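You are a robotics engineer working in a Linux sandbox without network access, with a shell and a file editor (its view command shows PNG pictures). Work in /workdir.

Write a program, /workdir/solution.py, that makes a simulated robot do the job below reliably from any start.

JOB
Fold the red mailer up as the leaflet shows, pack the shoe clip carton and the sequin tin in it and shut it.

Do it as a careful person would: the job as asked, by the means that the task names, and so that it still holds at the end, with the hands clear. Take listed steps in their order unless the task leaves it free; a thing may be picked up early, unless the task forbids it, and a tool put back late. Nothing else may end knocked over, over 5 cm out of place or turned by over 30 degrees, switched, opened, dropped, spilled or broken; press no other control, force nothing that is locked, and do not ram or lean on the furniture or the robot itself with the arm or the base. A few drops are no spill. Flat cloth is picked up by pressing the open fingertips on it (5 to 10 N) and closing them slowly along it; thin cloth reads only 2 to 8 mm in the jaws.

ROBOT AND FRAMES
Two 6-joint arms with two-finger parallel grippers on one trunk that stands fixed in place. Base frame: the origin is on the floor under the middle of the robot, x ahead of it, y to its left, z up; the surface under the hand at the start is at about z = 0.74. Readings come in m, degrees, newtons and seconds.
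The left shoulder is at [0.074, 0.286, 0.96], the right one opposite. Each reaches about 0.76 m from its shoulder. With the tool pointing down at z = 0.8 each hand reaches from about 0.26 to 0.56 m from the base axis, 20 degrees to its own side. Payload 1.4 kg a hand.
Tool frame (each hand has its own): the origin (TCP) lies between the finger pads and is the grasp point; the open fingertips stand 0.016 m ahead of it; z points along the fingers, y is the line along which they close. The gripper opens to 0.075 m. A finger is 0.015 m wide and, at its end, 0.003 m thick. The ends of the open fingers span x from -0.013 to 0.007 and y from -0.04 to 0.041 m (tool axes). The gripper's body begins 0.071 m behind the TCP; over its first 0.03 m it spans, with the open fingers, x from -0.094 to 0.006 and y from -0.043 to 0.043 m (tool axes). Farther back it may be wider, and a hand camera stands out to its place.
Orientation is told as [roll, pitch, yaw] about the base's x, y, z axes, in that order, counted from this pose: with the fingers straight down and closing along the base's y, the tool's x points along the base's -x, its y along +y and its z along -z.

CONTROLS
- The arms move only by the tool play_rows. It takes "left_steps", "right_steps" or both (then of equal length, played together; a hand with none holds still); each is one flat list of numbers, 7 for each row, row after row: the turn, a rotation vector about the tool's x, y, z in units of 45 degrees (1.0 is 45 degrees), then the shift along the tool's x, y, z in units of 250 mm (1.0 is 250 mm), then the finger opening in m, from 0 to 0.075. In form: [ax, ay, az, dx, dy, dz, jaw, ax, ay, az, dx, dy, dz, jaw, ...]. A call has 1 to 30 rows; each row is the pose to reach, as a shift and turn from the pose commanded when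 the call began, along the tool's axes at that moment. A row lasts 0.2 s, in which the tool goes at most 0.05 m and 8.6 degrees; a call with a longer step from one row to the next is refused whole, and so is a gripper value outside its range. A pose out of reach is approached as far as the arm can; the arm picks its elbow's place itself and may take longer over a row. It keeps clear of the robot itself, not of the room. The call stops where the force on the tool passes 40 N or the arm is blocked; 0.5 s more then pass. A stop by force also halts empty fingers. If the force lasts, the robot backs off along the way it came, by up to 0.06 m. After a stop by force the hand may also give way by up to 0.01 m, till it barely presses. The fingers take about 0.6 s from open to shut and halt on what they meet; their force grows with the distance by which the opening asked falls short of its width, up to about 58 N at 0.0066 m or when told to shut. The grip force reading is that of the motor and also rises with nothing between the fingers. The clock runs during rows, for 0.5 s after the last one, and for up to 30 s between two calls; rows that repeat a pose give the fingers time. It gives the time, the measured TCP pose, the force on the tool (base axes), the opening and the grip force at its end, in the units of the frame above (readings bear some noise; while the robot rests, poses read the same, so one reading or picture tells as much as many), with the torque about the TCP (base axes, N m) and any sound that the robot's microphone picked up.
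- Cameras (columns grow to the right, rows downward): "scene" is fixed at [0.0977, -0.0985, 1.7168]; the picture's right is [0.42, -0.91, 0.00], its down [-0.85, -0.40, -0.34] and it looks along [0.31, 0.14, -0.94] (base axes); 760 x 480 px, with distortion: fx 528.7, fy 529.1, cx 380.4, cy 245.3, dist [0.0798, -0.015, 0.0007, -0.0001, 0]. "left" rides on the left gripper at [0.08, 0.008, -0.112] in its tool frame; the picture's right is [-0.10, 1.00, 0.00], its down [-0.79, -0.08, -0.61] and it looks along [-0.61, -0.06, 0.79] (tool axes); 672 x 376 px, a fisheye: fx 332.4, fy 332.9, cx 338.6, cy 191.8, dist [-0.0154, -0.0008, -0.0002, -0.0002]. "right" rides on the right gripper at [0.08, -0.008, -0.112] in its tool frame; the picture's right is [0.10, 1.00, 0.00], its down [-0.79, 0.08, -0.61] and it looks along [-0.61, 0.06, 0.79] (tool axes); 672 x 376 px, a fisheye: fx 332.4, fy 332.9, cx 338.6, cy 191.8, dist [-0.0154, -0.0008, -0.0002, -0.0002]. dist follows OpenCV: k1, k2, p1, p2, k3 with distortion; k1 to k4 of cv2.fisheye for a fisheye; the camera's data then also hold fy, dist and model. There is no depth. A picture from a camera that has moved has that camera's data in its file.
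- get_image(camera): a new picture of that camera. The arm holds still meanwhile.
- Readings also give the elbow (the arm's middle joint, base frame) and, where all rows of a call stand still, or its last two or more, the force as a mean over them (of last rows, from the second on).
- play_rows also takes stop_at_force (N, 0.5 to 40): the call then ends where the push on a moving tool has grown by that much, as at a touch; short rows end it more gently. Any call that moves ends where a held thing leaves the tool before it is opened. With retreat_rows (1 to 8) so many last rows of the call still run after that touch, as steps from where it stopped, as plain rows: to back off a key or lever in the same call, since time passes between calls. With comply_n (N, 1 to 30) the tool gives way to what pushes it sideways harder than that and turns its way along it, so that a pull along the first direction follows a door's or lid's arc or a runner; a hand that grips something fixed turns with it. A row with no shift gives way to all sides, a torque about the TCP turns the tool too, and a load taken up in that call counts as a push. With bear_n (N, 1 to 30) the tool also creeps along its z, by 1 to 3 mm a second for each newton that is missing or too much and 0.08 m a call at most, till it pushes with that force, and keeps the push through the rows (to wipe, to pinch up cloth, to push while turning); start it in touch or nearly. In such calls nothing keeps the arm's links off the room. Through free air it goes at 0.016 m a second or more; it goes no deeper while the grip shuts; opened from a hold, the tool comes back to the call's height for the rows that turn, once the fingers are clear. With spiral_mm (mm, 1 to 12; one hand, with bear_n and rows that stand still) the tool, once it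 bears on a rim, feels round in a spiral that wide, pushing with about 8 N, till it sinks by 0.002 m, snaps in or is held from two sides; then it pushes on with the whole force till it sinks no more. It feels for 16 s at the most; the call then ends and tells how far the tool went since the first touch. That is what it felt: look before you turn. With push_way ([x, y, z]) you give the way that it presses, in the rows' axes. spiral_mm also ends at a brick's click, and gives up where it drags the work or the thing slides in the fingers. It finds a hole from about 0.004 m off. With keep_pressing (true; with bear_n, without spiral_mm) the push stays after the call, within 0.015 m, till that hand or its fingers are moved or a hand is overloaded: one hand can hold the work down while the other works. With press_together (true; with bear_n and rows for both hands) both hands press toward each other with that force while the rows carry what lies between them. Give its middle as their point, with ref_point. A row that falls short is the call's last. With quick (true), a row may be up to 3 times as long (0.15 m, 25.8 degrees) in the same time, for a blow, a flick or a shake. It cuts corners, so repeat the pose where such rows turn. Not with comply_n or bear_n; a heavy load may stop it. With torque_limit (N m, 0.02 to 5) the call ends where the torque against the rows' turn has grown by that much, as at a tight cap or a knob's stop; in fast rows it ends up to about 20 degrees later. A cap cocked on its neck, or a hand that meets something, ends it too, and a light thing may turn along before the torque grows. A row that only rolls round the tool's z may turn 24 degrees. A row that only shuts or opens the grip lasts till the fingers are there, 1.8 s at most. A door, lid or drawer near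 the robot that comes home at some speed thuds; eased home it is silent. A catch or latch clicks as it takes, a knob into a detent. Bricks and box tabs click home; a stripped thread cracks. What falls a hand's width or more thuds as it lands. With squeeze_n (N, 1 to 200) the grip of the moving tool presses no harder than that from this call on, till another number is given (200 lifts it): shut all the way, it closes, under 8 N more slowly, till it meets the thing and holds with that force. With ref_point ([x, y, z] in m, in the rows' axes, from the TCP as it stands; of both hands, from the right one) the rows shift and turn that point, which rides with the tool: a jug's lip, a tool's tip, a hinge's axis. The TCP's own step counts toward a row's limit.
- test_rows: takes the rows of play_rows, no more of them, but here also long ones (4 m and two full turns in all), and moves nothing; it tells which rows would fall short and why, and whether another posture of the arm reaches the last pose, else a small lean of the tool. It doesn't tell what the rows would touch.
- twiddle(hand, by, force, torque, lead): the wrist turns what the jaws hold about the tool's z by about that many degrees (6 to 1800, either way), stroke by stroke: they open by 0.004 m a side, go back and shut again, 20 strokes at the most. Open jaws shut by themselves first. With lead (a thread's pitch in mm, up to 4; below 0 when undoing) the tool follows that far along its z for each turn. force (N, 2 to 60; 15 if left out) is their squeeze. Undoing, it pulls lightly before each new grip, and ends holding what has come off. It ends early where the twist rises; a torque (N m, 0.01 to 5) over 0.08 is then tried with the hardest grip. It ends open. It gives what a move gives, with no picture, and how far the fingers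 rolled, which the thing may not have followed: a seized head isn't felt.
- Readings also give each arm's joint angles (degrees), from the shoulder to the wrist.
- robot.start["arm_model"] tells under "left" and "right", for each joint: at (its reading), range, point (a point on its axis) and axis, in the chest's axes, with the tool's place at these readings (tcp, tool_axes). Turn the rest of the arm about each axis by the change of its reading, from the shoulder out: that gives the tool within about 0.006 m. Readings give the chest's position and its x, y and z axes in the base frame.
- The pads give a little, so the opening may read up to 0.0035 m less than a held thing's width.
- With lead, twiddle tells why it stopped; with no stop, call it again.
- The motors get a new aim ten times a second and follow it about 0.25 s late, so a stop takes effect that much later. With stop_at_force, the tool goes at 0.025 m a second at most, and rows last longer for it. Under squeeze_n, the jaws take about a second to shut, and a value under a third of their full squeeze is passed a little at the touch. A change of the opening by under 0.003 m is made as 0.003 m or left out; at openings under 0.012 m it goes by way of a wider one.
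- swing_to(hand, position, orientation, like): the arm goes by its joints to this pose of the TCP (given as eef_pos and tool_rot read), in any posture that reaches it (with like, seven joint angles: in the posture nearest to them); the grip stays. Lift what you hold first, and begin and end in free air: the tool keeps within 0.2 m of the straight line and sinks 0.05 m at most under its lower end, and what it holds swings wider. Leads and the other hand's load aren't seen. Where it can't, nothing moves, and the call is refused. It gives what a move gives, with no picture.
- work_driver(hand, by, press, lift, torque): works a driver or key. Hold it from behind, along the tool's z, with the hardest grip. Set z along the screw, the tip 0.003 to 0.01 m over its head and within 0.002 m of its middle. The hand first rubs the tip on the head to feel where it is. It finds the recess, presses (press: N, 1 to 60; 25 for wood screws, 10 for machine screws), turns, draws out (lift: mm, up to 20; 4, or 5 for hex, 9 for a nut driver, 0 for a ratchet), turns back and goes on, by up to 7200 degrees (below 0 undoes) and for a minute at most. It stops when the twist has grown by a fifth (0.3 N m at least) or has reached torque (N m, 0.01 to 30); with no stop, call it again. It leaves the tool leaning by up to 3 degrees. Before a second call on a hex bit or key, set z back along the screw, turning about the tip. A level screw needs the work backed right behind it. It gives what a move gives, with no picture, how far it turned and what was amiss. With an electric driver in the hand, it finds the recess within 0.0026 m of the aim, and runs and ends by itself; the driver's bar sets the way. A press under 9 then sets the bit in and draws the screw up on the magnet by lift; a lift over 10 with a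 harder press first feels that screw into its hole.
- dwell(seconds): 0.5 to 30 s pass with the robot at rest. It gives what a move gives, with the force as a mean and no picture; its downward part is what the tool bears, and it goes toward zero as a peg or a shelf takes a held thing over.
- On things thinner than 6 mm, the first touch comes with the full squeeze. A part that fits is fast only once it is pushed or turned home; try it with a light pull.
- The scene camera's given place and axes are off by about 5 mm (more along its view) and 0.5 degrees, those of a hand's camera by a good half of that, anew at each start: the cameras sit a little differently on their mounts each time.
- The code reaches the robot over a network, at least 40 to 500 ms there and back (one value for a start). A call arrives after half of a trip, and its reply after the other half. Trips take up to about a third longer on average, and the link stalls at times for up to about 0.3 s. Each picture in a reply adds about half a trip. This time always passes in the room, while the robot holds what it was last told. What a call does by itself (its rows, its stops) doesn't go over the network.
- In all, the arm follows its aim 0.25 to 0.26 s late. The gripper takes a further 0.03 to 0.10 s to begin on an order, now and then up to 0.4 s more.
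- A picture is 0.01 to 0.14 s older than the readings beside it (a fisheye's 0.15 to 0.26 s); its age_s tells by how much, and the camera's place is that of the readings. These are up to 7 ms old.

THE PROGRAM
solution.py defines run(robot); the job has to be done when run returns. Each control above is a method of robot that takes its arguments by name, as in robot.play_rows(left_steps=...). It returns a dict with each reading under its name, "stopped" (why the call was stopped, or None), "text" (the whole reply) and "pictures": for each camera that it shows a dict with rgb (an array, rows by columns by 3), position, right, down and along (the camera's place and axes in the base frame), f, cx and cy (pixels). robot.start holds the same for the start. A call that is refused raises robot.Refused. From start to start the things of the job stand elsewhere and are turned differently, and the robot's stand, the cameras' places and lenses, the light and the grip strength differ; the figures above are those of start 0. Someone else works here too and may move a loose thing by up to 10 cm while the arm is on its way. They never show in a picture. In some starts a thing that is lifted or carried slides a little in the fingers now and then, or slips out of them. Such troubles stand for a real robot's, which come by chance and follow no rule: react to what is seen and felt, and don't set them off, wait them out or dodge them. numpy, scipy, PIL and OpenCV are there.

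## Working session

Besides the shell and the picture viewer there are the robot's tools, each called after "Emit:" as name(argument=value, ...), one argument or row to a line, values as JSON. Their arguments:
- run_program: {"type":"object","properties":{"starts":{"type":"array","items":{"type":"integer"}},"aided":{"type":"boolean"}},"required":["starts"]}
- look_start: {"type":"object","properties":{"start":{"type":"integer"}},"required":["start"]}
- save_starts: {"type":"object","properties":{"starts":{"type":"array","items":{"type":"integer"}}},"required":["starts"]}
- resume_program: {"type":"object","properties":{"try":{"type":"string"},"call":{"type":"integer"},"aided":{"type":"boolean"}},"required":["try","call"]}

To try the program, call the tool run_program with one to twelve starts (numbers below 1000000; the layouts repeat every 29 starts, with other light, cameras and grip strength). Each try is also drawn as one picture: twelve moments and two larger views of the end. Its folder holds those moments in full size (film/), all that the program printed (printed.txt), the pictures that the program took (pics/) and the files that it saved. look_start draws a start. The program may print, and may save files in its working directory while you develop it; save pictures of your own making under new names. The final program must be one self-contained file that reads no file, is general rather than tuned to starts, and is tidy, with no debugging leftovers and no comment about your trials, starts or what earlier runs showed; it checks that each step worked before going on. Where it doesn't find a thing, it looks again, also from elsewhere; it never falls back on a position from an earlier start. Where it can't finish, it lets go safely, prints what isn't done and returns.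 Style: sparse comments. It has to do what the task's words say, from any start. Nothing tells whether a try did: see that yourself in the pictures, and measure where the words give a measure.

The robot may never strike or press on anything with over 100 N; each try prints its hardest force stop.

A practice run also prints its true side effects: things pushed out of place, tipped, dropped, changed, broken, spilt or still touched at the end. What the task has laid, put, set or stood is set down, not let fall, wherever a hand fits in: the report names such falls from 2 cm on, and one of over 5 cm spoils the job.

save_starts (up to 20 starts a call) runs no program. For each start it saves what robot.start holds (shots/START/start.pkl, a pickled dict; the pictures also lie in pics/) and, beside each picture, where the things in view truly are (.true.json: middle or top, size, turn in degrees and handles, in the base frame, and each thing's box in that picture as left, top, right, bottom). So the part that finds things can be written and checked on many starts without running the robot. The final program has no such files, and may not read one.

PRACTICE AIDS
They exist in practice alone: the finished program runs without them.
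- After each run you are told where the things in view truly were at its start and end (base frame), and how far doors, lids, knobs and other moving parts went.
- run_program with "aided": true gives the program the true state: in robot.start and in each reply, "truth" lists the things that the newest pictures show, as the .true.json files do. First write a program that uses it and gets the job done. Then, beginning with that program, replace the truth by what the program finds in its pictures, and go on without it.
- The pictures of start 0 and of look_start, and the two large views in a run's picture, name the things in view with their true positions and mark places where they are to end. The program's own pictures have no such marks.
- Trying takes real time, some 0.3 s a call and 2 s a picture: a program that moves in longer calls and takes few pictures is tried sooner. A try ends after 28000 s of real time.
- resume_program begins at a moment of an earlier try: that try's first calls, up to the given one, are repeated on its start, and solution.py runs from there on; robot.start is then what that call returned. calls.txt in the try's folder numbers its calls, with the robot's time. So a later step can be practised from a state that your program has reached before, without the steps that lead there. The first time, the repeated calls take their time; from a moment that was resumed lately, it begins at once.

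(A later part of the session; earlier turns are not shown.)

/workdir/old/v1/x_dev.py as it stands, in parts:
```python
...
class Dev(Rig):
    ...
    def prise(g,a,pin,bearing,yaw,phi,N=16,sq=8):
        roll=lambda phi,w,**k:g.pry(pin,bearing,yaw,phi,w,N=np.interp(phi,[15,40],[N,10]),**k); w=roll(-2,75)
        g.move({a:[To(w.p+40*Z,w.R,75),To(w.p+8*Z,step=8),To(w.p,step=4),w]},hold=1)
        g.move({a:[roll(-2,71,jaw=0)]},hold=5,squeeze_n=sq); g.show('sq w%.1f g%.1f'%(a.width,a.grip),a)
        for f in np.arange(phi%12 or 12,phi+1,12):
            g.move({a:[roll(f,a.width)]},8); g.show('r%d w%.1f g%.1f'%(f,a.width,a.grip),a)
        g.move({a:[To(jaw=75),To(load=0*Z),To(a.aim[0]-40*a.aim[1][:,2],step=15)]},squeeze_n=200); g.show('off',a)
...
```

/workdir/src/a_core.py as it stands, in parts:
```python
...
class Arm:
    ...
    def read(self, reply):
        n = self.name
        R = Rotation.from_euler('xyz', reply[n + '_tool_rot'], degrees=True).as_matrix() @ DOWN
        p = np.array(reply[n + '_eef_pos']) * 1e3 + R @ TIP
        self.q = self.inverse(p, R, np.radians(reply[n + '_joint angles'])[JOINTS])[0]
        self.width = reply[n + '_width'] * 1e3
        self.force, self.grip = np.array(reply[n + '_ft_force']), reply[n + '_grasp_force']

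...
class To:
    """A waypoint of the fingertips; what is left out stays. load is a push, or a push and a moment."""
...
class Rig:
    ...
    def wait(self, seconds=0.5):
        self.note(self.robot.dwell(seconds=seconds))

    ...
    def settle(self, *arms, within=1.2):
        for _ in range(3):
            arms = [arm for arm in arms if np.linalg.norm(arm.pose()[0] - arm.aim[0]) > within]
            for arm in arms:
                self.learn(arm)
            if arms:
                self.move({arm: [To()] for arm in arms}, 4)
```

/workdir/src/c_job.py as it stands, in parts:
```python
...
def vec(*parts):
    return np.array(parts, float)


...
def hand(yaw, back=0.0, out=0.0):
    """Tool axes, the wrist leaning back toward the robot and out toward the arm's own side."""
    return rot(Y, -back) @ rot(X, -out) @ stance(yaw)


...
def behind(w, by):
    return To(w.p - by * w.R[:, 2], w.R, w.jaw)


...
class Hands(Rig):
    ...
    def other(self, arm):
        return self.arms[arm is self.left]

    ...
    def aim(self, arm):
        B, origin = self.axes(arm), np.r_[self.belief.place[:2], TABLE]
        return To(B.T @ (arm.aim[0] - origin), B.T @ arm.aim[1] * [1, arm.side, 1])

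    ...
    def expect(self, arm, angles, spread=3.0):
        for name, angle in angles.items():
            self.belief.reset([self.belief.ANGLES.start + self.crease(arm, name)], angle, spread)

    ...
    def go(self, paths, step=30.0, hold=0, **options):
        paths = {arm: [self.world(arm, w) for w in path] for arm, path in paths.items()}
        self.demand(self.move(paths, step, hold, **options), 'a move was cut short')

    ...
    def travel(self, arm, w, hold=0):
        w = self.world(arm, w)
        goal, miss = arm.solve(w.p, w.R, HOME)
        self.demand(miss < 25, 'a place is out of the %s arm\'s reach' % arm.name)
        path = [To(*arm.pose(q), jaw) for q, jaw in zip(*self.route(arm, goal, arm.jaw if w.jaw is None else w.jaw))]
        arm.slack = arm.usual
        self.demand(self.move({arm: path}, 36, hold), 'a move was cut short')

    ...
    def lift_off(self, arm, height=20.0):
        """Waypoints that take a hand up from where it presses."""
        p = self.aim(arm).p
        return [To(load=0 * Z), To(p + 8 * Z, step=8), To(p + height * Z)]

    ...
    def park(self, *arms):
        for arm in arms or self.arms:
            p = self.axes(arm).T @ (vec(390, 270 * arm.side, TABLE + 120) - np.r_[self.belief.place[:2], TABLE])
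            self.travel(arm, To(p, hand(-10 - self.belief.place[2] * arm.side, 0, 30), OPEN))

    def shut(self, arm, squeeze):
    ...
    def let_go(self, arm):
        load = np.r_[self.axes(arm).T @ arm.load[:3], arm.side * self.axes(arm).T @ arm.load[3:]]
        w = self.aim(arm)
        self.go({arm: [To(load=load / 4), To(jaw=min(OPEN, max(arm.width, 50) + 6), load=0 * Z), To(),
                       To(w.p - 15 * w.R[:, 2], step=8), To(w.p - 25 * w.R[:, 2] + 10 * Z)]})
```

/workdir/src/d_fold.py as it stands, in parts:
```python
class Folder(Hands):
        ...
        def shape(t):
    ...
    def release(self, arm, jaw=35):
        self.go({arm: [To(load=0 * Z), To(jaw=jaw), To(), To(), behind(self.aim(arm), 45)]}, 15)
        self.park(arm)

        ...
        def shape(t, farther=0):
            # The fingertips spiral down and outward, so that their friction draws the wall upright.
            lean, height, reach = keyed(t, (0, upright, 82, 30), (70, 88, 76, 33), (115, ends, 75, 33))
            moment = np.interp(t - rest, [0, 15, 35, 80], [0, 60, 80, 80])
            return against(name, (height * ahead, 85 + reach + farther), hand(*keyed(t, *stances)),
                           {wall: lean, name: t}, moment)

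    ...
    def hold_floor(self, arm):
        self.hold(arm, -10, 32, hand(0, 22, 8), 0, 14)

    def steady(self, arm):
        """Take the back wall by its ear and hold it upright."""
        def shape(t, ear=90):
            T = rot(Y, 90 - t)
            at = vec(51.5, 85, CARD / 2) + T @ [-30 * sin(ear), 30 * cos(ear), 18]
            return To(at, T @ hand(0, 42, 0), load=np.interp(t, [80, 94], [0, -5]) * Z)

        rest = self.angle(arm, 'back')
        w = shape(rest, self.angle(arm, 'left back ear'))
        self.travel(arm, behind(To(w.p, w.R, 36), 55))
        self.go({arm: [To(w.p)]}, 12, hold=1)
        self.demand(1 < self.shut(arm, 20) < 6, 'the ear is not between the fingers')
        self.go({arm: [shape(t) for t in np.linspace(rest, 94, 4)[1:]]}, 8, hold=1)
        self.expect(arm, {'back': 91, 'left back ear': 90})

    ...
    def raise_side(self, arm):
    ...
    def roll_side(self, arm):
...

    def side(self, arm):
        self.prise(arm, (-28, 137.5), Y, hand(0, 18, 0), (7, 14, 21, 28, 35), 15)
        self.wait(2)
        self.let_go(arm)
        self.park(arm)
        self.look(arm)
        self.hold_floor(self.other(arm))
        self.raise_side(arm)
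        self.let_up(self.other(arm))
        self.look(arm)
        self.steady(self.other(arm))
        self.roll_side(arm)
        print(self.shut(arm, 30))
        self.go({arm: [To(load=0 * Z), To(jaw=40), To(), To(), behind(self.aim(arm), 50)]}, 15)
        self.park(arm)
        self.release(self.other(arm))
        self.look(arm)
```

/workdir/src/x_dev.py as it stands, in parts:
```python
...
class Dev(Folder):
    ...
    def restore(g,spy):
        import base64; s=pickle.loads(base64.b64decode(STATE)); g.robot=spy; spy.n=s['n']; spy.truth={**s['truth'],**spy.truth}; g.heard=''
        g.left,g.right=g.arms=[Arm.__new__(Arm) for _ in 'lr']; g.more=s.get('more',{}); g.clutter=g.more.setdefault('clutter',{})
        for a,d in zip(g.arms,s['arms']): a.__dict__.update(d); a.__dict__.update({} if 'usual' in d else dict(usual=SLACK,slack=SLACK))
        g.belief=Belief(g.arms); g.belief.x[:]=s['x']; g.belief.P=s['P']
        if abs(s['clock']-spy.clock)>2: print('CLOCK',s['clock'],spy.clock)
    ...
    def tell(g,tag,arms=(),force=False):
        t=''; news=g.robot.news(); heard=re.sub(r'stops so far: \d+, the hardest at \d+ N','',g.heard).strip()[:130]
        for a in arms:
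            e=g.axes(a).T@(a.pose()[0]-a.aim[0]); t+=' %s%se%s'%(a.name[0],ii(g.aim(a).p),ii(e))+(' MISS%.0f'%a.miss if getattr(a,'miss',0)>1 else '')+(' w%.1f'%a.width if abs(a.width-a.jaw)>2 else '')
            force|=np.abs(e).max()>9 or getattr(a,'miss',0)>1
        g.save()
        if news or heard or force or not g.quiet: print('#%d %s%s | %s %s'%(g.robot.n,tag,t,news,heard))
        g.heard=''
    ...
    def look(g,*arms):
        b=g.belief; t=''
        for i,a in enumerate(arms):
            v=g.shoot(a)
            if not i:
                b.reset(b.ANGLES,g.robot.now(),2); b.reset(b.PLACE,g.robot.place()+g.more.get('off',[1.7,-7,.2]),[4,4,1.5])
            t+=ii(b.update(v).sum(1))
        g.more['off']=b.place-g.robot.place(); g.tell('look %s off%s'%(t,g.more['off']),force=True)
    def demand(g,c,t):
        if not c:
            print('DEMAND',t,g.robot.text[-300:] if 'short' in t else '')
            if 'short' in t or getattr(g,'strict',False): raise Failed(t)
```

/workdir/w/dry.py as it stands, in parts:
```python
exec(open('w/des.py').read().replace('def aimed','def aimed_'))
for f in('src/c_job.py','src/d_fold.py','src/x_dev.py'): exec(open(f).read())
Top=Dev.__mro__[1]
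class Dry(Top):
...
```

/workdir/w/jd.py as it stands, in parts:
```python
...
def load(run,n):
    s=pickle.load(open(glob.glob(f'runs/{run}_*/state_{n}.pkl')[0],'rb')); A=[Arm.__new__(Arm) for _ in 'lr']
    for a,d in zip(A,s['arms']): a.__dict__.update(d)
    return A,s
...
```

Emit:
resume_program(
  try="runs/060_start9",
  call=221,
  aided=true,
)

```text
start 9: the program crashed; ended at 747 s after 102 calls; force stops 0; side effects: mailer right side is still touched; mailer left side is still touched; mailer left roll is still touched; mailer left inner is still touched; mailer right inner is still touched; picture: runs/062_start9/film.png
truly, at the start (base frame, m): red mailer middle [0.381, 0.036, 0.741], turned -85.0 degrees; shoe clip carton middle [0.395, -0.337, 0.748], turned -159.0 degrees; red mailer inside top [0.385, 0.037, 0.743], turned -85.0 degrees; sequin tin middle [0.462, 0.338, 0.748], turned -87.0 degrees; red mailer right front ear middle [0.311, -0.078, 0.741], turned to -0.0 degrees (shut 90.0, open 0.0); red mailer right outer wall middle [0.391, -0.081, 0.741], turned to -0.0 degrees (shut 90.0, open 0.0); red mailer right wall top middle [0.394, -0.114, 0.741], turned to -0.0 degrees (shut 90.0, open 0.0); red mailer front wall middle [0.301, 0.029, 0.741], turned to 0.0 degrees (shut 90.0, open 0.0); red mailer right inner wall middle [0.397, -0.146, 0.741], turned to -0.0 degrees (shut 90.0, open 0.0); red mailer right back ear middle [0.47, -0.064, 0.741], turned to 0.0 degrees (shut 90.0, open 0.0); red mailer left front ear middle [0.293, 0.137, 0.741], turned to -0.0 degrees (shut 90.0, open 0.0); red mailer left outer wall middle [0.371, 0.154, 0.741], turned to -0.0 degrees (shut 90.0, open 0.0); red mailer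 left wall top middle [0.368, 0.187, 0.741], turned to -0.0 degrees (shut 90.0, open 0.0); red mailer left inner wall middle [0.365, 0.219, 0.741], turned to -0.0 degrees (shut 90.0, open 0.0); red mailer back wall middle [0.462, 0.043, 0.741], turned to -0.0 degrees (shut 90.0, open 0.0); red mailer left back ear middle [0.451, 0.15, 0.741], turned to 0.0 degrees (shut 90.0, open 0.0)
truly, at the end (base frame, m): red mailer middle [0.419, -0.016, 0.742], turned -96.0 degrees; shoe clip carton middle [0.395, -0.337, 0.748], turned -159.0 degrees; sequin tin middle [0.462, 0.327, 0.748], turned -85.0 degrees; red mailer left wall top middle [0.435, 0.131, 0.746], turned to 87.4 degrees (shut 90.0, open 0.0); red mailer right front ear middle [0.374, -0.089, 0.773], turned to 109.5 degrees (shut 90.0, open 0.0); red mailer left inner wall middle [0.434, 0.128, 0.778], turned to 8.8 degrees (shut 90.0, open 0.0); red mailer left outer wall middle [0.431, 0.101, 0.742], turned to 0.0 degrees (shut 90.0, open 0.0); red mailer right outer wall middle [0.409, -0.102, 0.772], turned to 93.6 degrees (shut 90.0, open 0.0); red mailer right wall top middle [0.409, -0.099, 0.804], turned to 14.9 degrees (shut 90.0, open 0.0); red mailer right inner wall middle [0.411, -0.079, 0.829], turned to 23.6 degrees (shut 90.0, open 0.0); red mailer right back ear middle [0.448, -0.1, 0.776], turned to 102.4 degrees (shut 90.0, open 0.0); red mailer left back ear middle [0.467, 0.071, 0.776], turned to 73.2 degrees (shut 90.0, open 0.0); red mailer left front ear middle [0.393, 0.073, 0.774], turned to 88.5 degrees (shut 90.0, open 0.0); red mailer front wall middle [0.361, -0.01, 0.77], turned to 78.5 degrees (shut 90.0, open 0.0); red mailer back wall middle [0.478, -0.022, 0.772], turned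 to 73.8 degrees (shut 90.0, open 0.0); red mailer right lid wing middle [0.488, -0.123, 0.848], turned to 0.8 degrees (shut 90.0, open 0.0)
truly, parts that move: red mailer right front ear turns from 90 (shut) to 0 (open) degrees: -0 at the start, -0 to 110.1 on the way, 109.5 at the end; red mailer right outer wall turns from 90 (shut) to 0 (open) degrees: -0 at the start, -0.3 to 93.6 on the way, 93.6 at the end; red mailer right wall top turns from 90 (shut) to 0 (open) degrees: -0 at the start, -9.6 to 14.9 on the way, 14.9 at the end; red mailer front wall turns from 90 (shut) to 0 (open) degrees: 0 at the start, 0 to 92.7 on the way, 78.5 at the end; red mailer right inner wall turns from 90 (shut) to 0 (open) degrees: -0 at the start, -16.3 to 39.5 on the way, 23.6 at the end; red mailer right back ear turns from 90 (shut) to 0 (open) degrees: 0 at the start, 0 to 102.6 on the way, 102.4 at the end; red mailer left front ear turns from 90 (shut) to 0 (open) degrees: -0 at the start, -0 to 94.1 on the way, 88.5 at the end; red mailer left outer wall turns from 90 (shut) to 0 (open) degrees: -0 at the start, -0.2 to 90.4 on the way, 0 at the end
 ro38 rt1 ri20 
#307 let_up l[-10 32 33]e[7 -2 5] | lt49 li46 
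#309 look [188 205] off[ 2.7 -7.7  0.5] |  
#311 steady l[28 93 26]e[-2 1 0] | lbe73 lo13 ro36 box[434 -20 -7 0] 
#312 shut l[28 93 26]e[-1 -2 -1] w3.7 | lo21 li24 box[439 -37 -4 0] 
#313 wait | lt61 li8 ro39 
#315 steady l[20 85 17]e[-1 4 -3] w2.8 | lo0 lt81 box[437 -41 -3 11] 
#317 sweep r[-13 150 69]e[0 0 1] | lo6 ro50 
#318 sweep r[-12 124 77]e[2 9 -7] | fr79 lo8 rfe81 ro60 rt-3 ri13 box[437 -35 -3 12] 
#319 sweep r[-12 94 78]e[3 16 -12] | lt86 rfe88 rbe88 ro86 rt-10 ri-16 box[437 -23 -2 9] 
#320 sweep r[-12 78 74]e[0 20 -16] | ba74 lo6 lt88 rfe90 rbe90 ro90 rt-4 ri-8 box[432 -16 -2 6] 
#321 sweep r[-13 73 68]e[-9 21 -18] | rt4 ri6 box[425 -15 -4 5] 
#322 sweep r[-15 69 60]e[-10 26 -15] | lo4 rfe102 rbe98 ro92 rt7 ri13 box[422 -16 -5 4] 
#323 sweep r[-29 102 29]e[-1 0 -1] | lo0 rfe110 rbe103 rt15 ri24 box[419 -16 -6 1] stopped in row 5 (right hand): the held thing left the tool; the commanded pose is now the measured one
DEMAND a move was cut short  [0.205, -0.1979, 1.1719]
right joints allow a turn about the tool's z of: [80.0, -70.0]
chest position: [-0.0, -0.0, 0.9601]
chest axes: [[1.0, 0.0, 0.0001], [0.0, 1.0, 0.0], [-0.0001, 0.0, 1.0]]
stopped in row 5 (right hand): the held thing left the tool; the commanded pose is now the measured one
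Traceback (most recent call last):
  File "solution.py", line 1173, in run
    g.let_up(R); g.side(L); g.look(None); g.side(R); g.look(None)
                                          ~~~~~~^^^
  File "solution.py", line 1086, in side
    self.roll_side(arm)
    ~~~~~~~~~~~~~~^^^^^
  File "solution.py", line 1062, in roll_side
    self.sweep(arm, shape, [185, 220, 260], limit=0)
    ~~~~~~~~~~^^^^^^^^^^^^^^^^^^^^^^^^^^^^^^^^^^^^^^
  File "solution.py", line 841, in sweep
    self.go({arm: path}, step)
    ~~~~~~~^^^^^^^^^^^^^^^^^^^
  File "solution.py", line 751, in go
    self.demand(self.move(paths, step, hold, **options), 'a move was cut short')
    ~~~~~~~~~~~^^^^^^^^^^^^^^^^^^^^^^^^^^^^^^^^^^^^^^^^^^^^^^^^^^^^^^^^^^^^^^^^^
  File "solution.py", line 1170, in demand
    if 'short' in t or getattr(g,'strict',False): raise Failed(t)
                                                  ^^^^^^^^^^^^^^^
<run_path>.Failed: a move was cut short
```

```bash
cd /workdir; sed -n '1,/#309/p' runs/062_start9/printed.txt | cut -c1-170
```

```text
#222 let_up r[-10 33 33]e[4 -1 3] | fr86 ba78 lfe89 lbe75 rfe78 rbe78 box[422 18 1 0] 
#226 look [219 227] off[ 1.4 -7.8 -0. ] |  
#231 prise l[-28 175 3]e[-10 3 -7] |  
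#233 prise l[-28 173 9]e[-8 8 -5] w61.1 | lt6 li7 
#234 prise l[-28 172 12]e[-8 9 -5] w54.2 | lt2 li18 
#235 prise l[-28 171 14]e[-7 7 -4] w53.9 | li25 
#236 prise l[-28 170 17]e[-6 7 -4] w52.4 | li33 
#237 prise l[-28 168 20]e[-6 6 -4] w52.4 | lfe94 li39 
#239 let_go l[-36 155 49]e[2 -4 1] | lfe89 lt-1 li17 box[422 10 3 0] 
#241 look [206 229] off[ 0.1 -5.4  0. ] |  
#250 sweep l[-18 171 66]e[-2 0 -1] | lo13 lt5 li25 
#251 sweep l[-18 142 98]e[1 -1 0] | lo34 lt9 li32 
#252 sweep l[-18 102 118]e[1 0 -1] | ba75 lbe78 lo58 
#253 sweep l[-18 66 120]e[-1 -1 -1] | ba74 lbe86 lo79 li30 
#254 raise_side l[-18 196 91]e[1 1 -6] | lbe75 lo37 lt1 li19 
#257 look [191 209] off[ 1.8 -5.2  0. ] |  
#260 shut r[29 91 27]e[-3 -2 0] w2.5 | rbe89 box[426 9 1 0] 
#262 steady r[20 85 17]e[2 3 7] w2.5 | ba84 lo28 rfe76 box[429 11 0 3] 
#264 sweep l[-13 152 69]e[-1 -2 0] | lo56 
#265 sweep l[-12 125 77]e[-3 -3 2] | lbe86 lo72 lt3 li22 
#266 sweep l[-12 94 78]e[-1 0 0] | lbe89 lo88 li24 
#267 sweep l[-12 78 74]e[0 1 -1] | lo90 lt14 li39 rbe87 
#268 sweep l[-13 73 68]e[0 2 -1] | lt28 li46 
#269 sweep l[-15 69 60]e[0 0 -2] | lt44 li52 
#270 sweep l[-18 72 42]e[-6 1 -6] | lo87 lt82 rfe75 
#271 sweep l[-18 82 25]e[-3 -3 1] w20.1 | lo89 lt92 li70 
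#272 shut l[-18 82 25]e[-3 -3 0] w17.7 | lt82 li84 
17.7
#274 side l[-38 82 71]e[0 1 0] | lo61 lt55 li50 
#275 travel l[-19 266 120]e[-1 1 -1] | lbe82 lt49 
#276 release r[-12 85 48]e[4 -3 4] | ba79 rbe78 box[427 11 -1 0] 
#277 travel r[-47 274 120]e[0 -2 -1] | lbe78 lo51 li46 
#278 look [156 173] off[ 2.7 -7.2 -0.2] |  
#279 look [302 312] off[ 2.1 -7.1 -0.2] |  
#282 look [212 218] off[ 3.  -6.6 -0.5] |  
#288 prise r[-28 173 9]e[-2 3 -1] w71.9 | rt5 ri5 
#289 prise r[-28 172 13]e[-3 4 -1] w63.9 | rt9 ri10 
#290 prise r[-28 171 16]e[-3 6 -1] w58.6 | rt7 ri19 
#291 prise r[-28 170 18]e[-3 4 0] w58.0 | ri28 
#292 prise r[-28 168 21]e[-4 6 -1] w53.0 | rfe94 rt0 ri40 
#294 let_go r[-36 154 51]e[1 -3 0] | rfe78 ri18 box[426 19 -4 0] 
#296 look [213 227] off[ 2.5 -8.2  0.3] |  
#298 hold l[-10 32 3]e[-6 2 -4] | lbe75 lo47 lt54 li50 
#302 sweep r[-18 171 66]e[1 -1 1] | ro13 rt6 ri26 
#303 sweep r[-18 143 98]e[0 -1 3] | ro36 ri29 
#304 sweep r[-18 103 117]e[-3 -1 -2] | fr82 ba77 rfe83 ro60 
#305 sweep r[-18 67 120]e[0 -3 3] | rfe87 ro80 
#306 raise_side r[-18 197 90]e[1 1 0] | rfe78 ro38 rt1 ri20 
#307 let_up l[-10 32 33]e[7 -2 5] | lt49 li46 
#309 look [188 205] off[ 2.7 -7.7  0.5] |  
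```

```bash
cd /workdir && cat > w/e42.py <<'EOF'
def run(robot):
    g=Dev(robot); L,R=g.arms; g.quiet=False
    p=g.aim(L).p
    g.go({L:[To(jaw=30),To(),To(vec(-12,80,12),load=0*Z)]},6,hold=1)
    for s in 25,40,200: print(g.shut(L,s))
    g.go({L:[To(load=0*Z),To(jaw=40),To(),To()]}); g.wait(2)
    g.go({L:[behind(g.aim(L),60)]},15); g.park(L); g.release(R); g.look(L,None)
EOF
./mk w/e42.py 062 271
```

```text
(no output)
```

Emit:
resume_program(
  try="runs/062_start9",
  call=271,
  aided=true,
)

```text
start 9: the program ran to its end; ended at 658 s after 15 calls; force stops 0; side effects: none; picture: runs/063_start9/film.png
truly, at the start (base frame, m): red mailer middle [0.381, 0.036, 0.741], turned -85.0 degrees; shoe clip carton middle [0.395, -0.337, 0.748], turned -159.0 degrees; red mailer inside top [0.385, 0.037, 0.743], turned -85.0 degrees; sequin tin middle [0.462, 0.338, 0.748], turned -87.0 degrees; red mailer right front ear middle [0.311, -0.078, 0.741], turned to -0.0 degrees (shut 90.0, open 0.0); red mailer right outer wall middle [0.391, -0.081, 0.741], turned to -0.0 degrees (shut 90.0, open 0.0); red mailer right wall top middle [0.394, -0.114, 0.741], turned to -0.0 degrees (shut 90.0, open 0.0); red mailer front wall middle [0.301, 0.029, 0.741], turned to 0.0 degrees (shut 90.0, open 0.0); red mailer right inner wall middle [0.397, -0.146, 0.741], turned to -0.0 degrees (shut 90.0, open 0.0); red mailer right back ear middle [0.47, -0.064, 0.741], turned to 0.0 degrees (shut 90.0, open 0.0); red mailer left front ear middle [0.293, 0.137, 0.741], turned to -0.0 degrees (shut 90.0, open 0.0); red mailer left outer wall middle [0.371, 0.154, 0.741], turned to -0.0 degrees (shut 90.0, open 0.0); red mailer left wall top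 middle [0.368, 0.187, 0.741], turned to -0.0 degrees (shut 90.0, open 0.0); red mailer left inner wall middle [0.365, 0.219, 0.741], turned to -0.0 degrees (shut 90.0, open 0.0); red mailer back wall middle [0.462, 0.043, 0.741], turned to -0.0 degrees (shut 90.0, open 0.0); red mailer left back ear middle [0.451, 0.15, 0.741], turned to 0.0 degrees (shut 90.0, open 0.0)
truly, at the end (base frame, m): red mailer middle [0.427, 0.011, 0.741], turned -91.0 degrees; shoe clip carton middle [0.395, -0.337, 0.748], turned -159.0 degrees; red mailer inside top [0.431, 0.011, 0.743], turned -91.0 degrees; sequin tin middle [0.462, 0.327, 0.748], turned -85.0 degrees; red mailer right inner wall middle [0.422, -0.172, 0.742], turned to 0.2 degrees (shut 90.0, open 0.0); red mailer right wall top middle [0.423, -0.14, 0.742], turned to -0.2 degrees (shut 90.0, open 0.0); red mailer left wall top middle [0.429, 0.096, 0.801], turned to 75.1 degrees (shut 90.0, open 0.0); red mailer left lid wing middle [0.494, 0.108, 0.85], turned to 0.9 degrees (shut 90.0, open 0.0); red mailer right lid wing middle [0.489, -0.089, 0.85], turned to 0.9 degrees (shut 90.0, open 0.0); red mailer right outer wall middle [0.424, -0.107, 0.742], turned to 0.6 degrees (shut 90.0, open 0.0); red mailer left front ear middle [0.398, 0.097, 0.771], turned to 89.4 degrees (shut 90.0, open 0.0); red mailer right front ear middle [0.392, -0.079, 0.771], turned to 73.3 degrees (shut 90.0, open 0.0); red mailer left outer wall middle [0.429, 0.1, 0.771], turned to 89.7 degrees (shut 90.0, open 0.0); red mailer left inner wall middle [0.429, 0.093, 0.774], turned to 103.9 degrees (shut 90.0, open 0.0); red mailer right back ear middle [0.457, -0.079, 0.772], turned to 77.8 degrees (shut 90.0, open 0.0); red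 mailer left back ear middle [0.461, 0.096, 0.772], turned to 89.4 degrees (shut 90.0, open 0.0)
truly, parts that move: red mailer right front ear turns from 90 (shut) to 0 (open) degrees: -0 at the start, -0 to 78.2 on the way, 73.3 at the end; red mailer right outer wall turns from 90 (shut) to 0 (open) degrees: -0 at the start, -0 to 1.1 on the way, 0.6 at the end; red mailer right wall top turns from 90 (shut) to 0 (open) degrees: -0 at the start, -0.2 to -0 on the way, -0.2 at the end; red mailer front wall turns from 90 (shut) to 0 (open) degrees: 0 at the start, 0 to 87.1 on the way, 85.9 at the end; red mailer right inner wall turns from 90 (shut) to 0 (open) degrees: -0 at the start, -0 to 0.2 on the way, 0.2 at the end; red mailer right back ear turns from 90 (shut) to 0 (open) degrees: 0 at the start, 0 to 88.7 on the way, 77.8 at the end; red mailer left front ear turns from 90 (shut) to 0 (open) degrees: -0 at the start, -0 to 94.1 on the way, 89.4 at the end; red mailer left outer wall turns from 90 (shut) to 0 (open) degrees: -0 at the start, -0.2 to 90.4 on the way, 89.7 at the end
#272 run l[-12 80 12]e[-3 -5 1] | fr87 ba84 lfe89 lbe89 lo89 lt93 li65 rfe74 rbe87 box[429 10 -1 3] 
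#273 shut l[-12 80 12]e[-1 4 1] w9.6 | lt72 li108 
#274 wait |  
9.299999999999999
#275 shut l[-12 80 12]e[-1 3 1] w9.3 |  
#276 wait |  
9.299999999999999
#277 shut l[-12 80 12]e[-2 4 0] w9.0 |  
#278 wait |  
9.0
#279 run l[-12 80 12]e[0 -2 -1] | li106 
#280 wait | lt74 
#281 run l[-36 80 67]e[1 -1 0] |  
#282 travel l[-19 266 120]e[-1 0 -2] | li104 
#283 release r[-12 85 48]e[3 -2 1] | rbe78 box[427 11 -1 0] 
#284 travel r[-47 274 120]e[-3 -1 0] |  
#286 look [175 188][309 326] off[ 1.5 -6.4 -0.3] |
```

```bash
cd /workdir && ls runs/063_start9/pics | tail -4; python -c "
import cv2,numpy as np,glob
f=sorted(glob.glob('runs/063_start9/pics/*.png'))
a=cv2.imread(f[-1]);b=cv2.imread(f[-2])
a=cv2.resize(a[130:320,220:460],None,fx=4,fy=4,interpolation=cv2.INTER_CUBIC)
b=cv2.resize(b,(960,537),interpolation=cv2.INTER_CUBIC)
cv2.imwrite('w/m0.png',np.vstack([a,b]))"; python - <<'EOF'
import json,glob
t=json.load(open(sorted(glob.glob('/workdir/shots/9/pics/*scene.true.json'))[0]))
for x in (t if isinstance(t,list) else t.get('things',t)):
    if 'left' in x['name'] and ('inner' in x['name'] or 'top' in x['name']) or x['name'] in('red mailer','red mailer inside','red mailer lid'): print(x)
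print([x['name'] for x in t])
EOF
```

```text
347_left.json
347_left.png
348_scene.json
348_scene.png
{'name': 'red mailer', 'centre': [0.381, 0.036, 0.741], 'size': [0.176, 0.103, 0.003], 'yaw': -85.0, 'tilt': 0, 'foot_top_z': [0.74, 0.743], 'box': [280, 278, 374, 363]}
{'name': 'red mailer inside', 'top': [0.385, 0.037, 0.743], 'size': [0.132, 0.076], 'yaw': -85.0}
{'name': 'red mailer left wall top', 'centre': [0.368, 0.187, 0.741], 'moves': 'turns', 'axis': [1.0, 0.09, 0.0], 'pivot': [0.368, 0.183, 0.741], 'now': -0.0, 'shut_open': [90.0, 0.0], 'box': [245, 274, 269, 319]}
{'name': 'red mailer left inner wall', 'centre': [0.365, 0.219, 0.741], 'handles': [[0.363, 0.24, 0.741]], 'moves': 'turns', 'axis': [1.0, 0.09, 0.0], 'pivot': [0.368, 0.19, 0.741], 'now': -0.0, 'shut_open': [90.0, 0.0], 'box': [215, 262, 255, 318]}Traceback (most recent call last):
  File "<stdin>", line 5, in <module>
TypeError: string indices must be integers, not 'str'
```

View /workdir/w/m0.png

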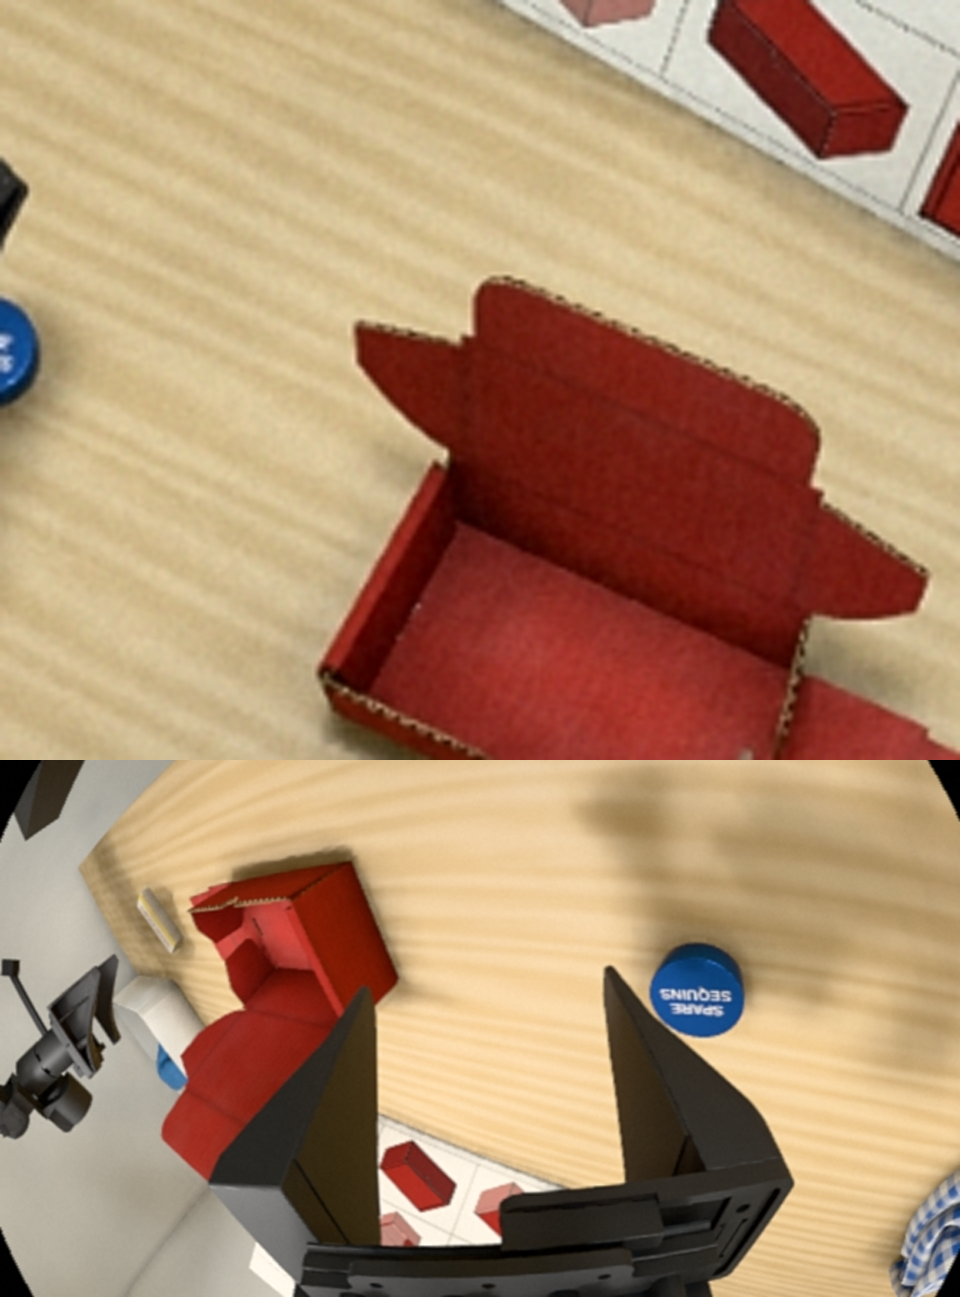

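```bash
cd /workdir && cat > w/e43.py <<'EOF'
def run(robot):
    g=Dev(robot); L,R=g.arms; g.quiet=False
    H=hand(-90,15,15)
    g.travel(L,To(vec(-5,84.8,85),H,0)); g.go({L:[To(vec(-5,84.8,70))]},6); g.settle(L)
    g.go({L:[To(vec(-5,84.8,62))]},4)
    for f in 5,10,16,24:
        g.go({L:[To(load=-f*Z)]},hold=3)
        if f==16: print(g.robot.text)
    g.go({L:g.lift_off(L,30)}); g.wait(3); g.park(L); g.look(None)
EOF
./mk w/e43.py 063 286
```

```text
(no output)
```

Emit:
resume_program(
  try="runs/063_start9",
  call=286,
  aided=true,
)

```text
start 9: the program crashed; ended at 674 s after 8 calls; force stops 1, the hardest at 40 N; side effects: none; picture: runs/064_start9/film.png
truly, at the start (base frame, m): red mailer middle [0.381, 0.036, 0.741], turned -85.0 degrees; shoe clip carton middle [0.395, -0.337, 0.748], turned -159.0 degrees; red mailer inside top [0.385, 0.037, 0.743], turned -85.0 degrees; sequin tin middle [0.462, 0.338, 0.748], turned -87.0 degrees; red mailer right front ear middle [0.311, -0.078, 0.741], turned to -0.0 degrees (shut 90.0, open 0.0); red mailer right outer wall middle [0.391, -0.081, 0.741], turned to -0.0 degrees (shut 90.0, open 0.0); red mailer right wall top middle [0.394, -0.114, 0.741], turned to -0.0 degrees (shut 90.0, open 0.0); red mailer front wall middle [0.301, 0.029, 0.741], turned to 0.0 degrees (shut 90.0, open 0.0); red mailer right inner wall middle [0.397, -0.146, 0.741], turned to -0.0 degrees (shut 90.0, open 0.0); red mailer right back ear middle [0.47, -0.064, 0.741], turned to 0.0 degrees (shut 90.0, open 0.0); red mailer left front ear middle [0.293, 0.137, 0.741], turned to -0.0 degrees (shut 90.0, open 0.0); red mailer left outer wall middle [0.371, 0.154, 0.741], turned to -0.0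 degrees (shut 90.0, open 0.0); red mailer left wall top middle [0.368, 0.187, 0.741], turned to -0.0 degrees (shut 90.0, open 0.0); red mailer left inner wall middle [0.365, 0.219, 0.741], turned to -0.0 degrees (shut 90.0, open 0.0); red mailer back wall middle [0.462, 0.043, 0.741], turned to -0.0 degrees (shut 90.0, open 0.0); red mailer left back ear middle [0.451, 0.15, 0.741], turned to 0.0 degrees (shut 90.0, open 0.0)
truly, at the end (base frame, m): red mailer middle [0.482, 0.013, 0.788], turned -40.0 degrees; shoe clip carton middle [0.395, -0.337, 0.748], turned -159.0 degrees; red mailer inside top [0.484, 0.015, 0.785], turned -40.0 degrees; sequin tin middle [0.462, 0.327, 0.748], turned -85.0 degrees; red mailer left outer wall middle [0.431, 0.09, 0.8], turned to 89.5 degrees (shut 90.0, open 0.0); red mailer left inner wall middle [0.437, 0.086, 0.8], turned to 84.6 degrees (shut 90.0, open 0.0); red mailer left wall top middle [0.451, 0.108, 0.813], turned to 94.9 degrees (shut 90.0, open 0.0); red mailer left front ear middle [0.425, 0.077, 0.826], turned to 89.4 degrees (shut 90.0, open 0.0); red mailer left lid wing middle [0.485, 0.17, 0.783], turned to 0.8 degrees (shut 90.0, open 0.0); red mailer back wall middle [0.514, 0.051, 0.753], turned to 88.0 degrees (shut 90.0, open 0.0); red mailer front wall middle [0.484, 0.016, 0.848], turned to 88.4 degrees (shut 90.0, open 0.0); red mailer lid middle [0.561, 0.107, 0.784], turned to -1.4 degrees (shut 90.0, open 0.0); red mailer tuck flap middle [0.606, 0.161, 0.812], turned to -1.0 degrees (shut 90.0, open 0.0); red mailer right outer wall middle [0.573, -0.063, 0.788], turned to -0.3 degrees (shut 90.0, open 0.0); red mailer right wall top middle [0.598, -0.084, 0.789], turned to 0.7 degrees (shut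 90.0, open 0.0); red mailer right front ear middle [0.56, -0.036, 0.828], turned to 73.3 degrees (shut 90.0, open 0.0)
truly, parts that move: red mailer right front ear turns from 90 (shut) to 0 (open) degrees: -0 at the start, -0 to 74.6 on the way, 73.3 at the end; red mailer right outer wall turns from 90 (shut) to 0 (open) degrees: -0 at the start, -0.3 to 1.1 on the way, -0.3 at the end; red mailer right wall top turns from 90 (shut) to 0 (open) degrees: -0 at the start, -0.2 to 0.7 on the way, 0.7 at the end; red mailer front wall turns from 90 (shut) to 0 (open) degrees: 0 at the start, 0 to 88.4 on the way, 88.4 at the end; red mailer right inner wall turns from 90 (shut) to 0 (open) degrees: -0 at the start, -0 to 0.2 on the way, 0.2 at the end; red mailer right back ear turns from 90 (shut) to 0 (open) degrees: 0 at the start, 0 to 86.8 on the way, 77.4 at the end; red mailer left front ear turns from 90 (shut) to 0 (open) degrees: -0 at the start, -0 to 89.6 on the way, 89.4 at the end; red mailer left outer wall turns from 90 (shut) to 0 (open) degrees: -0 at the start, -0 to 90.1 on the way, 89.5 at the end
1 0] | fr86 ba83 lfe89 lbe89 lo90 lt75 li104 rfe73 rbe78 box[427 11 -1 0] 
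#288 run l[-5 85 70]e[-1 -1 -1] |  
#289 settle l[-5 85 70]e[0 0 0] |  
#290 run l[-5 85 62]e[-2 0 0] |  
#291 run l[-5 85 62]e[-2 1 -2] | lt78 li102 
#292 run l[-5 85 62]e[-4 2 -4] | lt80 li99 
#293 run l[-5 85 62]e[-6 3 -6] | fr88 ba88 box[427 12 -1 3] heard: click
clock: 672.0
left_eef_pos: [0.4088, 0.0931, 0.8203]
left_tool_rot: [17.7, -16.3, -94.2]
left_ft_force: [-1.9, 0.4, 15.6]
left_mean force: [-1.87, 0.38, 15.4]
left_ft_torque: [-0.1, 0.02, 0.03]
left_width: 0.0
left_grasp_force: 34.8
left_joint angles: [33.9, 23.9, 0.0, 116.0, 16.7, 85.3, -56.7]
left_elbow: [0.165, 0.229, 1.2012]
right_eef_pos: [0.3868, -0.2659, 0.8752]
right_tool_rot: [31.4, 2.2, 10.5]
right_ft_force: [-1.4, -0.1, 1.3]
right_mean force: [-0.55, -0.36, 1.75]
right_ft_torque: [-0.02, 0.06, 0.06]
right_width: 0.0744
right_grasp_force: 0.1
right_joint angles: [-6.2, 35.3, 0.0, 88.9, 67.8, 60.6, -19.2]
right_elbow: [0.2311, -0.3179, 1.176]
left joints allow a turn about the tool's z of: [60.0, -180.0]
chest position: [-0.0001, -0.0001, 0.9601]
chest axes: [[1.0, 0.0, 0.0002], [0.0, 1.0, 0.0001], [-0.0002, -0.0001, 1.0]]
heard: click
#294 run l[-96 145 0]e[0 1 -1] | lt95 li85 box[481 6 57 42] stopped in row 5 (left hand): the force on the tool passed its limit at 40 N (the readings are from after the stop); the commanded
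DEMAND a move was cut short 
chest position: [0.0001, -0.0, 0.9601]
chest axes: [[1.0, 0.0, 0.0], [0.0, 1.0, 0.0], [0.0, 0.0, 1.0]]
stops so far: 1, the hardest at 40 N
stopped in row 5 (left hand): the force on the tool passed its limit at 40 N (the readings are from after the stop); the commanded pose is now the measured one
Traceback (most recent call last):
  File "solution.py", line 1177, in run
    g.go({L:[To(load=-f*Z)]},hold=3)
    ~~~~^^^^^^^^^^^^^^^^^^^^^^^^^^^^
  File "solution.py", line 751, in go
    self.demand(self.move(paths, step, hold, **options), 'a move was cut short')
    ~~~~~~~~~~~^^^^^^^^^^^^^^^^^^^^^^^^^^^^^^^^^^^^^^^^^^^^^^^^^^^^^^^^^^^^^^^^^
  File "solution.py", line 1170, in demand
    if 'short' in t or getattr(g,'strict',False): raise Failed(t)
                                                  ^^^^^^^^^^^^^^^
<run_path>.Failed: a move was cut short
```

```bash
cd /workdir && python - <<'EOF'
s=open('src/d_fold.py').read()
a=s.index('    def side(self')
s=s[:a]+'''    def pinch_side(self, arm):
        self.go({arm: [To(jaw=30), To(), To(vec(-12, 80, 12), load=0 * Z)]}, 6, hold=1)
        self.demand(self.shut(arm, 28) < 12 or self.shut(arm, 50) < 12, 'the inner wall does not go home')
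        self.go({arm: [To(jaw=40), To(), To(), behind(self.aim(arm), 62)]}, 15)
        self.expect(arm, {'left outer': 90, 'left top': 77, 'left inner': 102, 'left front ear': 90, 'left back ear': 90}, 1)

    def click_side(self, arm):
        """Press on the top of the double wall until its tab clicks into the slot."""
        self.travel(arm, To(vec(-4, 82, 82), hand(-90, 12, 10), 0))
        self.go({arm: [To(vec(-4, 82, 70))]}, 6)
        self.settle(arm)
        self.go({arm: [To(vec(-4, 82, 62))]}, 4)
        self.heard = ''
        for push in 6, 11, 15, 19, 23:
            self.go({arm: [To(load=-push * Z)]}, hold=2)
            if 'click' in self.heard:
                break
        self.go({arm: self.lift_off(arm, 30)})
        self.expect(arm, {'left top': 92, 'left inner': 88}, 1)

    def side(self, arm):
        holder = self.other(arm)
        self.prise(arm, (-28, 137.5), Y, hand(0, 18, 0), (7, 14, 21, 28, 35), 15)
        self.wait(2)
        self.let_go(arm)
        self.park(arm)
        self.look(arm)
        self.hold_floor(holder)
        self.raise_side(arm)
        self.go({holder: self.lift_off(holder, 30)})
        self.look(arm)
        self.steady(holder)
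        self.roll_side(arm)
        self.pinch_side(arm)
        self.click_side(arm)
        self.park(arm)
        self.release(holder)
        self.look(arm)
'''
s=s.replace("1 < self.shut(arm, 20) < 6, 'the ear","1 < self.shut(arm, 20) < 12, 'the ear")
s=s.replace("""        self.go({arm: [shape(t) for t in np.linspace(rest, 94, 4)[1:]]}, 8, hold=1)
        self.expect(arm, {'back': 91, 'left back ear': 90})""","""        self.go({arm: [shape(t) for t in np.linspace(rest, 96, 4)[1:]] if arm.width < 6 else [To(load=-5 * Z)]}, 8, hold=1)
        self.expect(arm, {'back': 88, 'left back ear': 90})""")
s=s.replace("np.interp(t, [80, 94], [0, -5])","np.interp(t, [80, 96], [0, -7])")
open('src/d_fold.py','w').write(s)
s=open('src/x_dev.py').read()
s=s.replace("g.heard).strip()[:130]","g.heard[getattr(g,'told',0) if len(g.heard)>=getattr(g,'told',0) else 0:]).strip()[:130]").replace("        g.heard=''\n    def move","        g.told=len(g.heard)\n    def move")
s=s.replace("g.robot.text[-300:] if 'short' in t else ''","g.robot.text[-150:] if 'short' in t else ''")
open('src/x_dev.py','w').write(s)
EOF
cat > w/d19.py <<'EOF'
exec(open('w/dry.py').read())
g=Dry((430,10,0),fr=88,ba=88,lfe=90,rfe=75,rbe=78,lbe=90,lo=90,lt=92,li=88,rt=0)
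g.side(g.R)
EOF
python w/d19.py | grep -v tip-
cat > w/e44.py <<'EOF'
def run(robot):
    g=Dev(robot); L,R=g.arms
    g.go({L:g.lift_off(L,30)}); g.park(L); g.look(L); g.side(R); g.look(None)
EOF
./mk w/e44.py 064 293
```

```text
prise:209 r fr6 rfe0
  route hold_floor:134 l n43 t1.2 room 107..7..7
hold_floor:134 l lid3@[-10 32 3] lw2@[-10 32 3] lo4@[-10 32 3] lt3@[-10 32 3] li5@[-10 32 3] lfe7@[-10 32 3]
  route raise_side:167 r n13 t0.0 room 58..-14..-14
  sweep15 r ri7
side:236 l lid3@[-10 32 3] lfe7@[-10 32 3] lo4@[-10 32 3] lt3@[-10 32 3] li5@[-10 32 3] lw2@[-10 32 3]
  route roll_side:192 r n13 t0.2 room 16..3..3
  sweep220 r rfe5 ro4 rt4
  sweep260 r rfe0 ro1 rt3 ri4
  route park:169 l n46 t3.6 room 10..10..100
```

Emit:
resume_program(
  try="runs/064_start9",
  call=293,
  aided=true,
)

```text
start 9: the program ran to its end; ended at 814 s after 64 calls; force stops 0; side effects: none; picture: runs/065_start9/film.png
truly, at the start (base frame, m): red mailer middle [0.381, 0.036, 0.741], turned -85.0 degrees; shoe clip carton middle [0.395, -0.337, 0.748], turned -159.0 degrees; red mailer inside top [0.385, 0.037, 0.743], turned -85.0 degrees; sequin tin middle [0.462, 0.338, 0.748], turned -87.0 degrees; red mailer right front ear middle [0.311, -0.078, 0.741], turned to -0.0 degrees (shut 90.0, open 0.0); red mailer right outer wall middle [0.391, -0.081, 0.741], turned to -0.0 degrees (shut 90.0, open 0.0); red mailer right wall top middle [0.394, -0.114, 0.741], turned to -0.0 degrees (shut 90.0, open 0.0); red mailer front wall middle [0.301, 0.029, 0.741], turned to 0.0 degrees (shut 90.0, open 0.0); red mailer right inner wall middle [0.397, -0.146, 0.741], turned to -0.0 degrees (shut 90.0, open 0.0); red mailer right back ear middle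 [0.47, -0.064, 0.741], turned to 0.0 degrees (shut 90.0, open 0.0); red mailer left front ear middle [0.293, 0.137, 0.741], turned to -0.0 degrees (shut 90.0, open 0.0); red mailer left outer wall middle [0.371, 0.154, 0.741], turned to -0.0 degrees (shut 90.0, open 0.0); red mailer left wall top middle [0.368, 0.187, 0.741], turned to -0.0 degrees (shut 90.0, open 0.0); red mailer left inner wall middle [0.365, 0.219, 0.741], turned to -0.0 degrees (shut 90.0, open 0.0); red mailer back wall middle [0.462, 0.043, 0.741], turned to -0.0 degrees (shut 90.0, open 0.0); red mailer left back ear middle [0.451, 0.15, 0.741], turned to 0.0 degrees (shut 90.0, open 0.0)
truly, at the end (base frame, m): red mailer middle [0.428, 0.02, 0.741], turned -93.0 degrees; shoe clip carton middle [0.395, -0.337, 0.748], turned -159.0 degrees; red mailer inside top [0.432, 0.02, 0.743], turned -93.0 degrees; sequin tin middle [0.462, 0.327, 0.748], turned -85.0 degrees; red mailer left lid wing middle [0.486, 0.116, 0.851], turned to 0.9 degrees (shut 90.0, open 0.0); red mailer left wall top middle [0.432, 0.105, 0.801], turned to 80.4 degrees (shut 90.0, open 0.0); red mailer left outer wall middle [0.432, 0.108, 0.771], turned to 89.6 degrees (shut 90.0, open 0.0); red mailer right lid wing middle [0.477, -0.081, 0.851], turned to 0.8 degrees (shut 90.0, open 0.0); red mailer left inner wall middle [0.432, 0.101, 0.773], turned to 98.8 degrees (shut 90.0, open 0.0); red mailer right wall top middle [0.424, -0.065, 0.801], turned to 80.4 degrees (shut 90.0, open 0.0); red mailer left back ear middle [0.462, 0.103, 0.77], turned to 89.4 degrees (shut 90.0, open 0.0); red mailer right outer wall middle [0.424, -0.069, 0.771], turned to 89.6 degrees (shut 90.0, open 0.0); red mailer right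 front ear middle [0.394, -0.064, 0.77], turned to 89.4 degrees (shut 90.0, open 0.0); red mailer right inner wall middle [0.424, -0.061, 0.773], turned to 98.8 degrees (shut 90.0, open 0.0); red mailer right back ear middle [0.453, -0.067, 0.77], turned to 89.4 degrees (shut 90.0, open 0.0); red mailer front wall middle [0.376, 0.022, 0.771], turned to 89.0 degrees (shut 90.0, open 0.0)
truly, parts that move: red mailer right front ear turns from 90 (shut) to 0 (open) degrees: -0 at the start, -0 to 103.3 on the way, 89.4 at the end; red mailer right outer wall turns from 90 (shut) to 0 (open) degrees: -0 at the start, -0.3 to 90.4 on the way, 89.6 at the end; red mailer right wall top turns from 90 (shut) to 0 (open) degrees: -0 at the start, -1 to 98.1 on the way, 80.4 at the end; red mailer front wall turns from 90 (shut) to 0 (open) degrees: 0 at the start, 0 to 89 on the way, 89 at the end; red mailer right inner wall turns from 90 (shut) to 0 (open) degrees: -0 at the start, -0.1 to 107.2 on the way, 98.8 at the end; red mailer right back ear turns from 90 (shut) to 0 (open) degrees: 0 at the start, 0 to 90 on the way, 89.4 at the end; red mailer left front ear turns from 90 (shut) to 0 (open) degrees: -0 at the start, -0 to 89.4 on the way, 89.4 at the end; red mailer left outer wall turns from 90 (shut) to 0 (open) degrees: -0 at the start, -0 to 90 on the way, 89.6 at the end
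#294 run l[-5 85 92]e[6 0 4] | fr88 ba88 lfe89 lbe89 lo90 lt80 li99 rfe73 rbe78 box[427 12 -1 0] 
#296 look [176 186] off[ 0.5 -5.4 -0.1] |  
#299 look [184 189] off[ 2.7 -8.2 -0.5] |  
#305 prise r[-28 173 3]e[-1 4 0] w70.7 |  box[427 10 -1 0] 
#306 prise r[-28 173 9]e[0 4 0] w70.4 | rt5 ri6 
#307 prise r[-28 172 13]e[-1 5 1] w64.5 | rt9 ri11 
#308 prise r[-28 171 16]e[-1 6 0] w58.6 | rt6 ri20 
#309 prise r[-28 170 18]e[-2 5 1] w58.3 | ri28 
#310 prise r[-28 168 21]e[-2 4 0] w57.7 | rfe103 ri36 
#311 wait | rfe94 rt0 ri40 
#312 let_go r[-36 154 51]e[2 -1 1] | rfe78 ri17 box[425 19 -3 0] 
#314 look [194 204] off[ 2.4 -8.5 -0.3] |  
#321 sweep r[-18 171 66]e[2 0 1] | ro13 rt6 ri26 
#322 sweep r[-18 143 98]e[1 -1 1] | ro32 rt11 ri34 
#323 sweep r[-18 103 118]e[-4 -2 0] | rfe86 rbe85 ro59 ri33 
#324 sweep r[-18 67 121]e[-1 0 2] | rfe88 rbe88 ro79 rt8 ri30 
#325 raise_side r[-18 197 90]e[2 1 -1] | rfe82 rbe82 ro36 rt1 ri19 
#327 look [123 134] off[ 2.9 -7.8 -0.2] |  
#334 sweep r[-13 153 68]e[0 -1 2] | rfe86 rbe85 ro57 
#335 sweep r[-12 124 77]e[-4 -1 -1] | rfe88 rbe88 ro73 rt3 ri22 
#336 sweep r[-12 93 78]e[2 2 -1] | rfe89 rbe89 ro89 
#337 sweep r[-12 78 74]e[1 3 -3] | rt16 ri40 
#338 sweep r[-13 73 68]e[-1 -1 -2] | rt35 ri44 
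#339 sweep r[-15 69 60]e[0 0 -1] | rt49 ri48 
#340 sweep r[-18 72 42]e[-2 1 -5] | ro87 rt87 ri50 
#341 sweep r[-18 82 25]e[-4 -4 -1] w22.0 | ro89 rt96 ri65 
#342 pinch_side r[-12 80 12]e[-5 -6 2] | rt98 ri59 
#343 shut r[-12 80 12]e[-3 2 1] w9.0 | rt73 ri107 box[428 20 -3 0] 
#345 pinch_side r[-37 80 69]e[3 -1 1] | rt78 ri102 
#349 settle r[-4 82 70]e[-1 0 0] | rt79 ri100 
#351 click_side r[-4 82 62]e[-1 -2 0] |  heard: click
#356 look [151 165] off[ 3.  -9.8  0. ] |  
#357 look [206 224] off[ 1.4 -7.2  0.2] |
```

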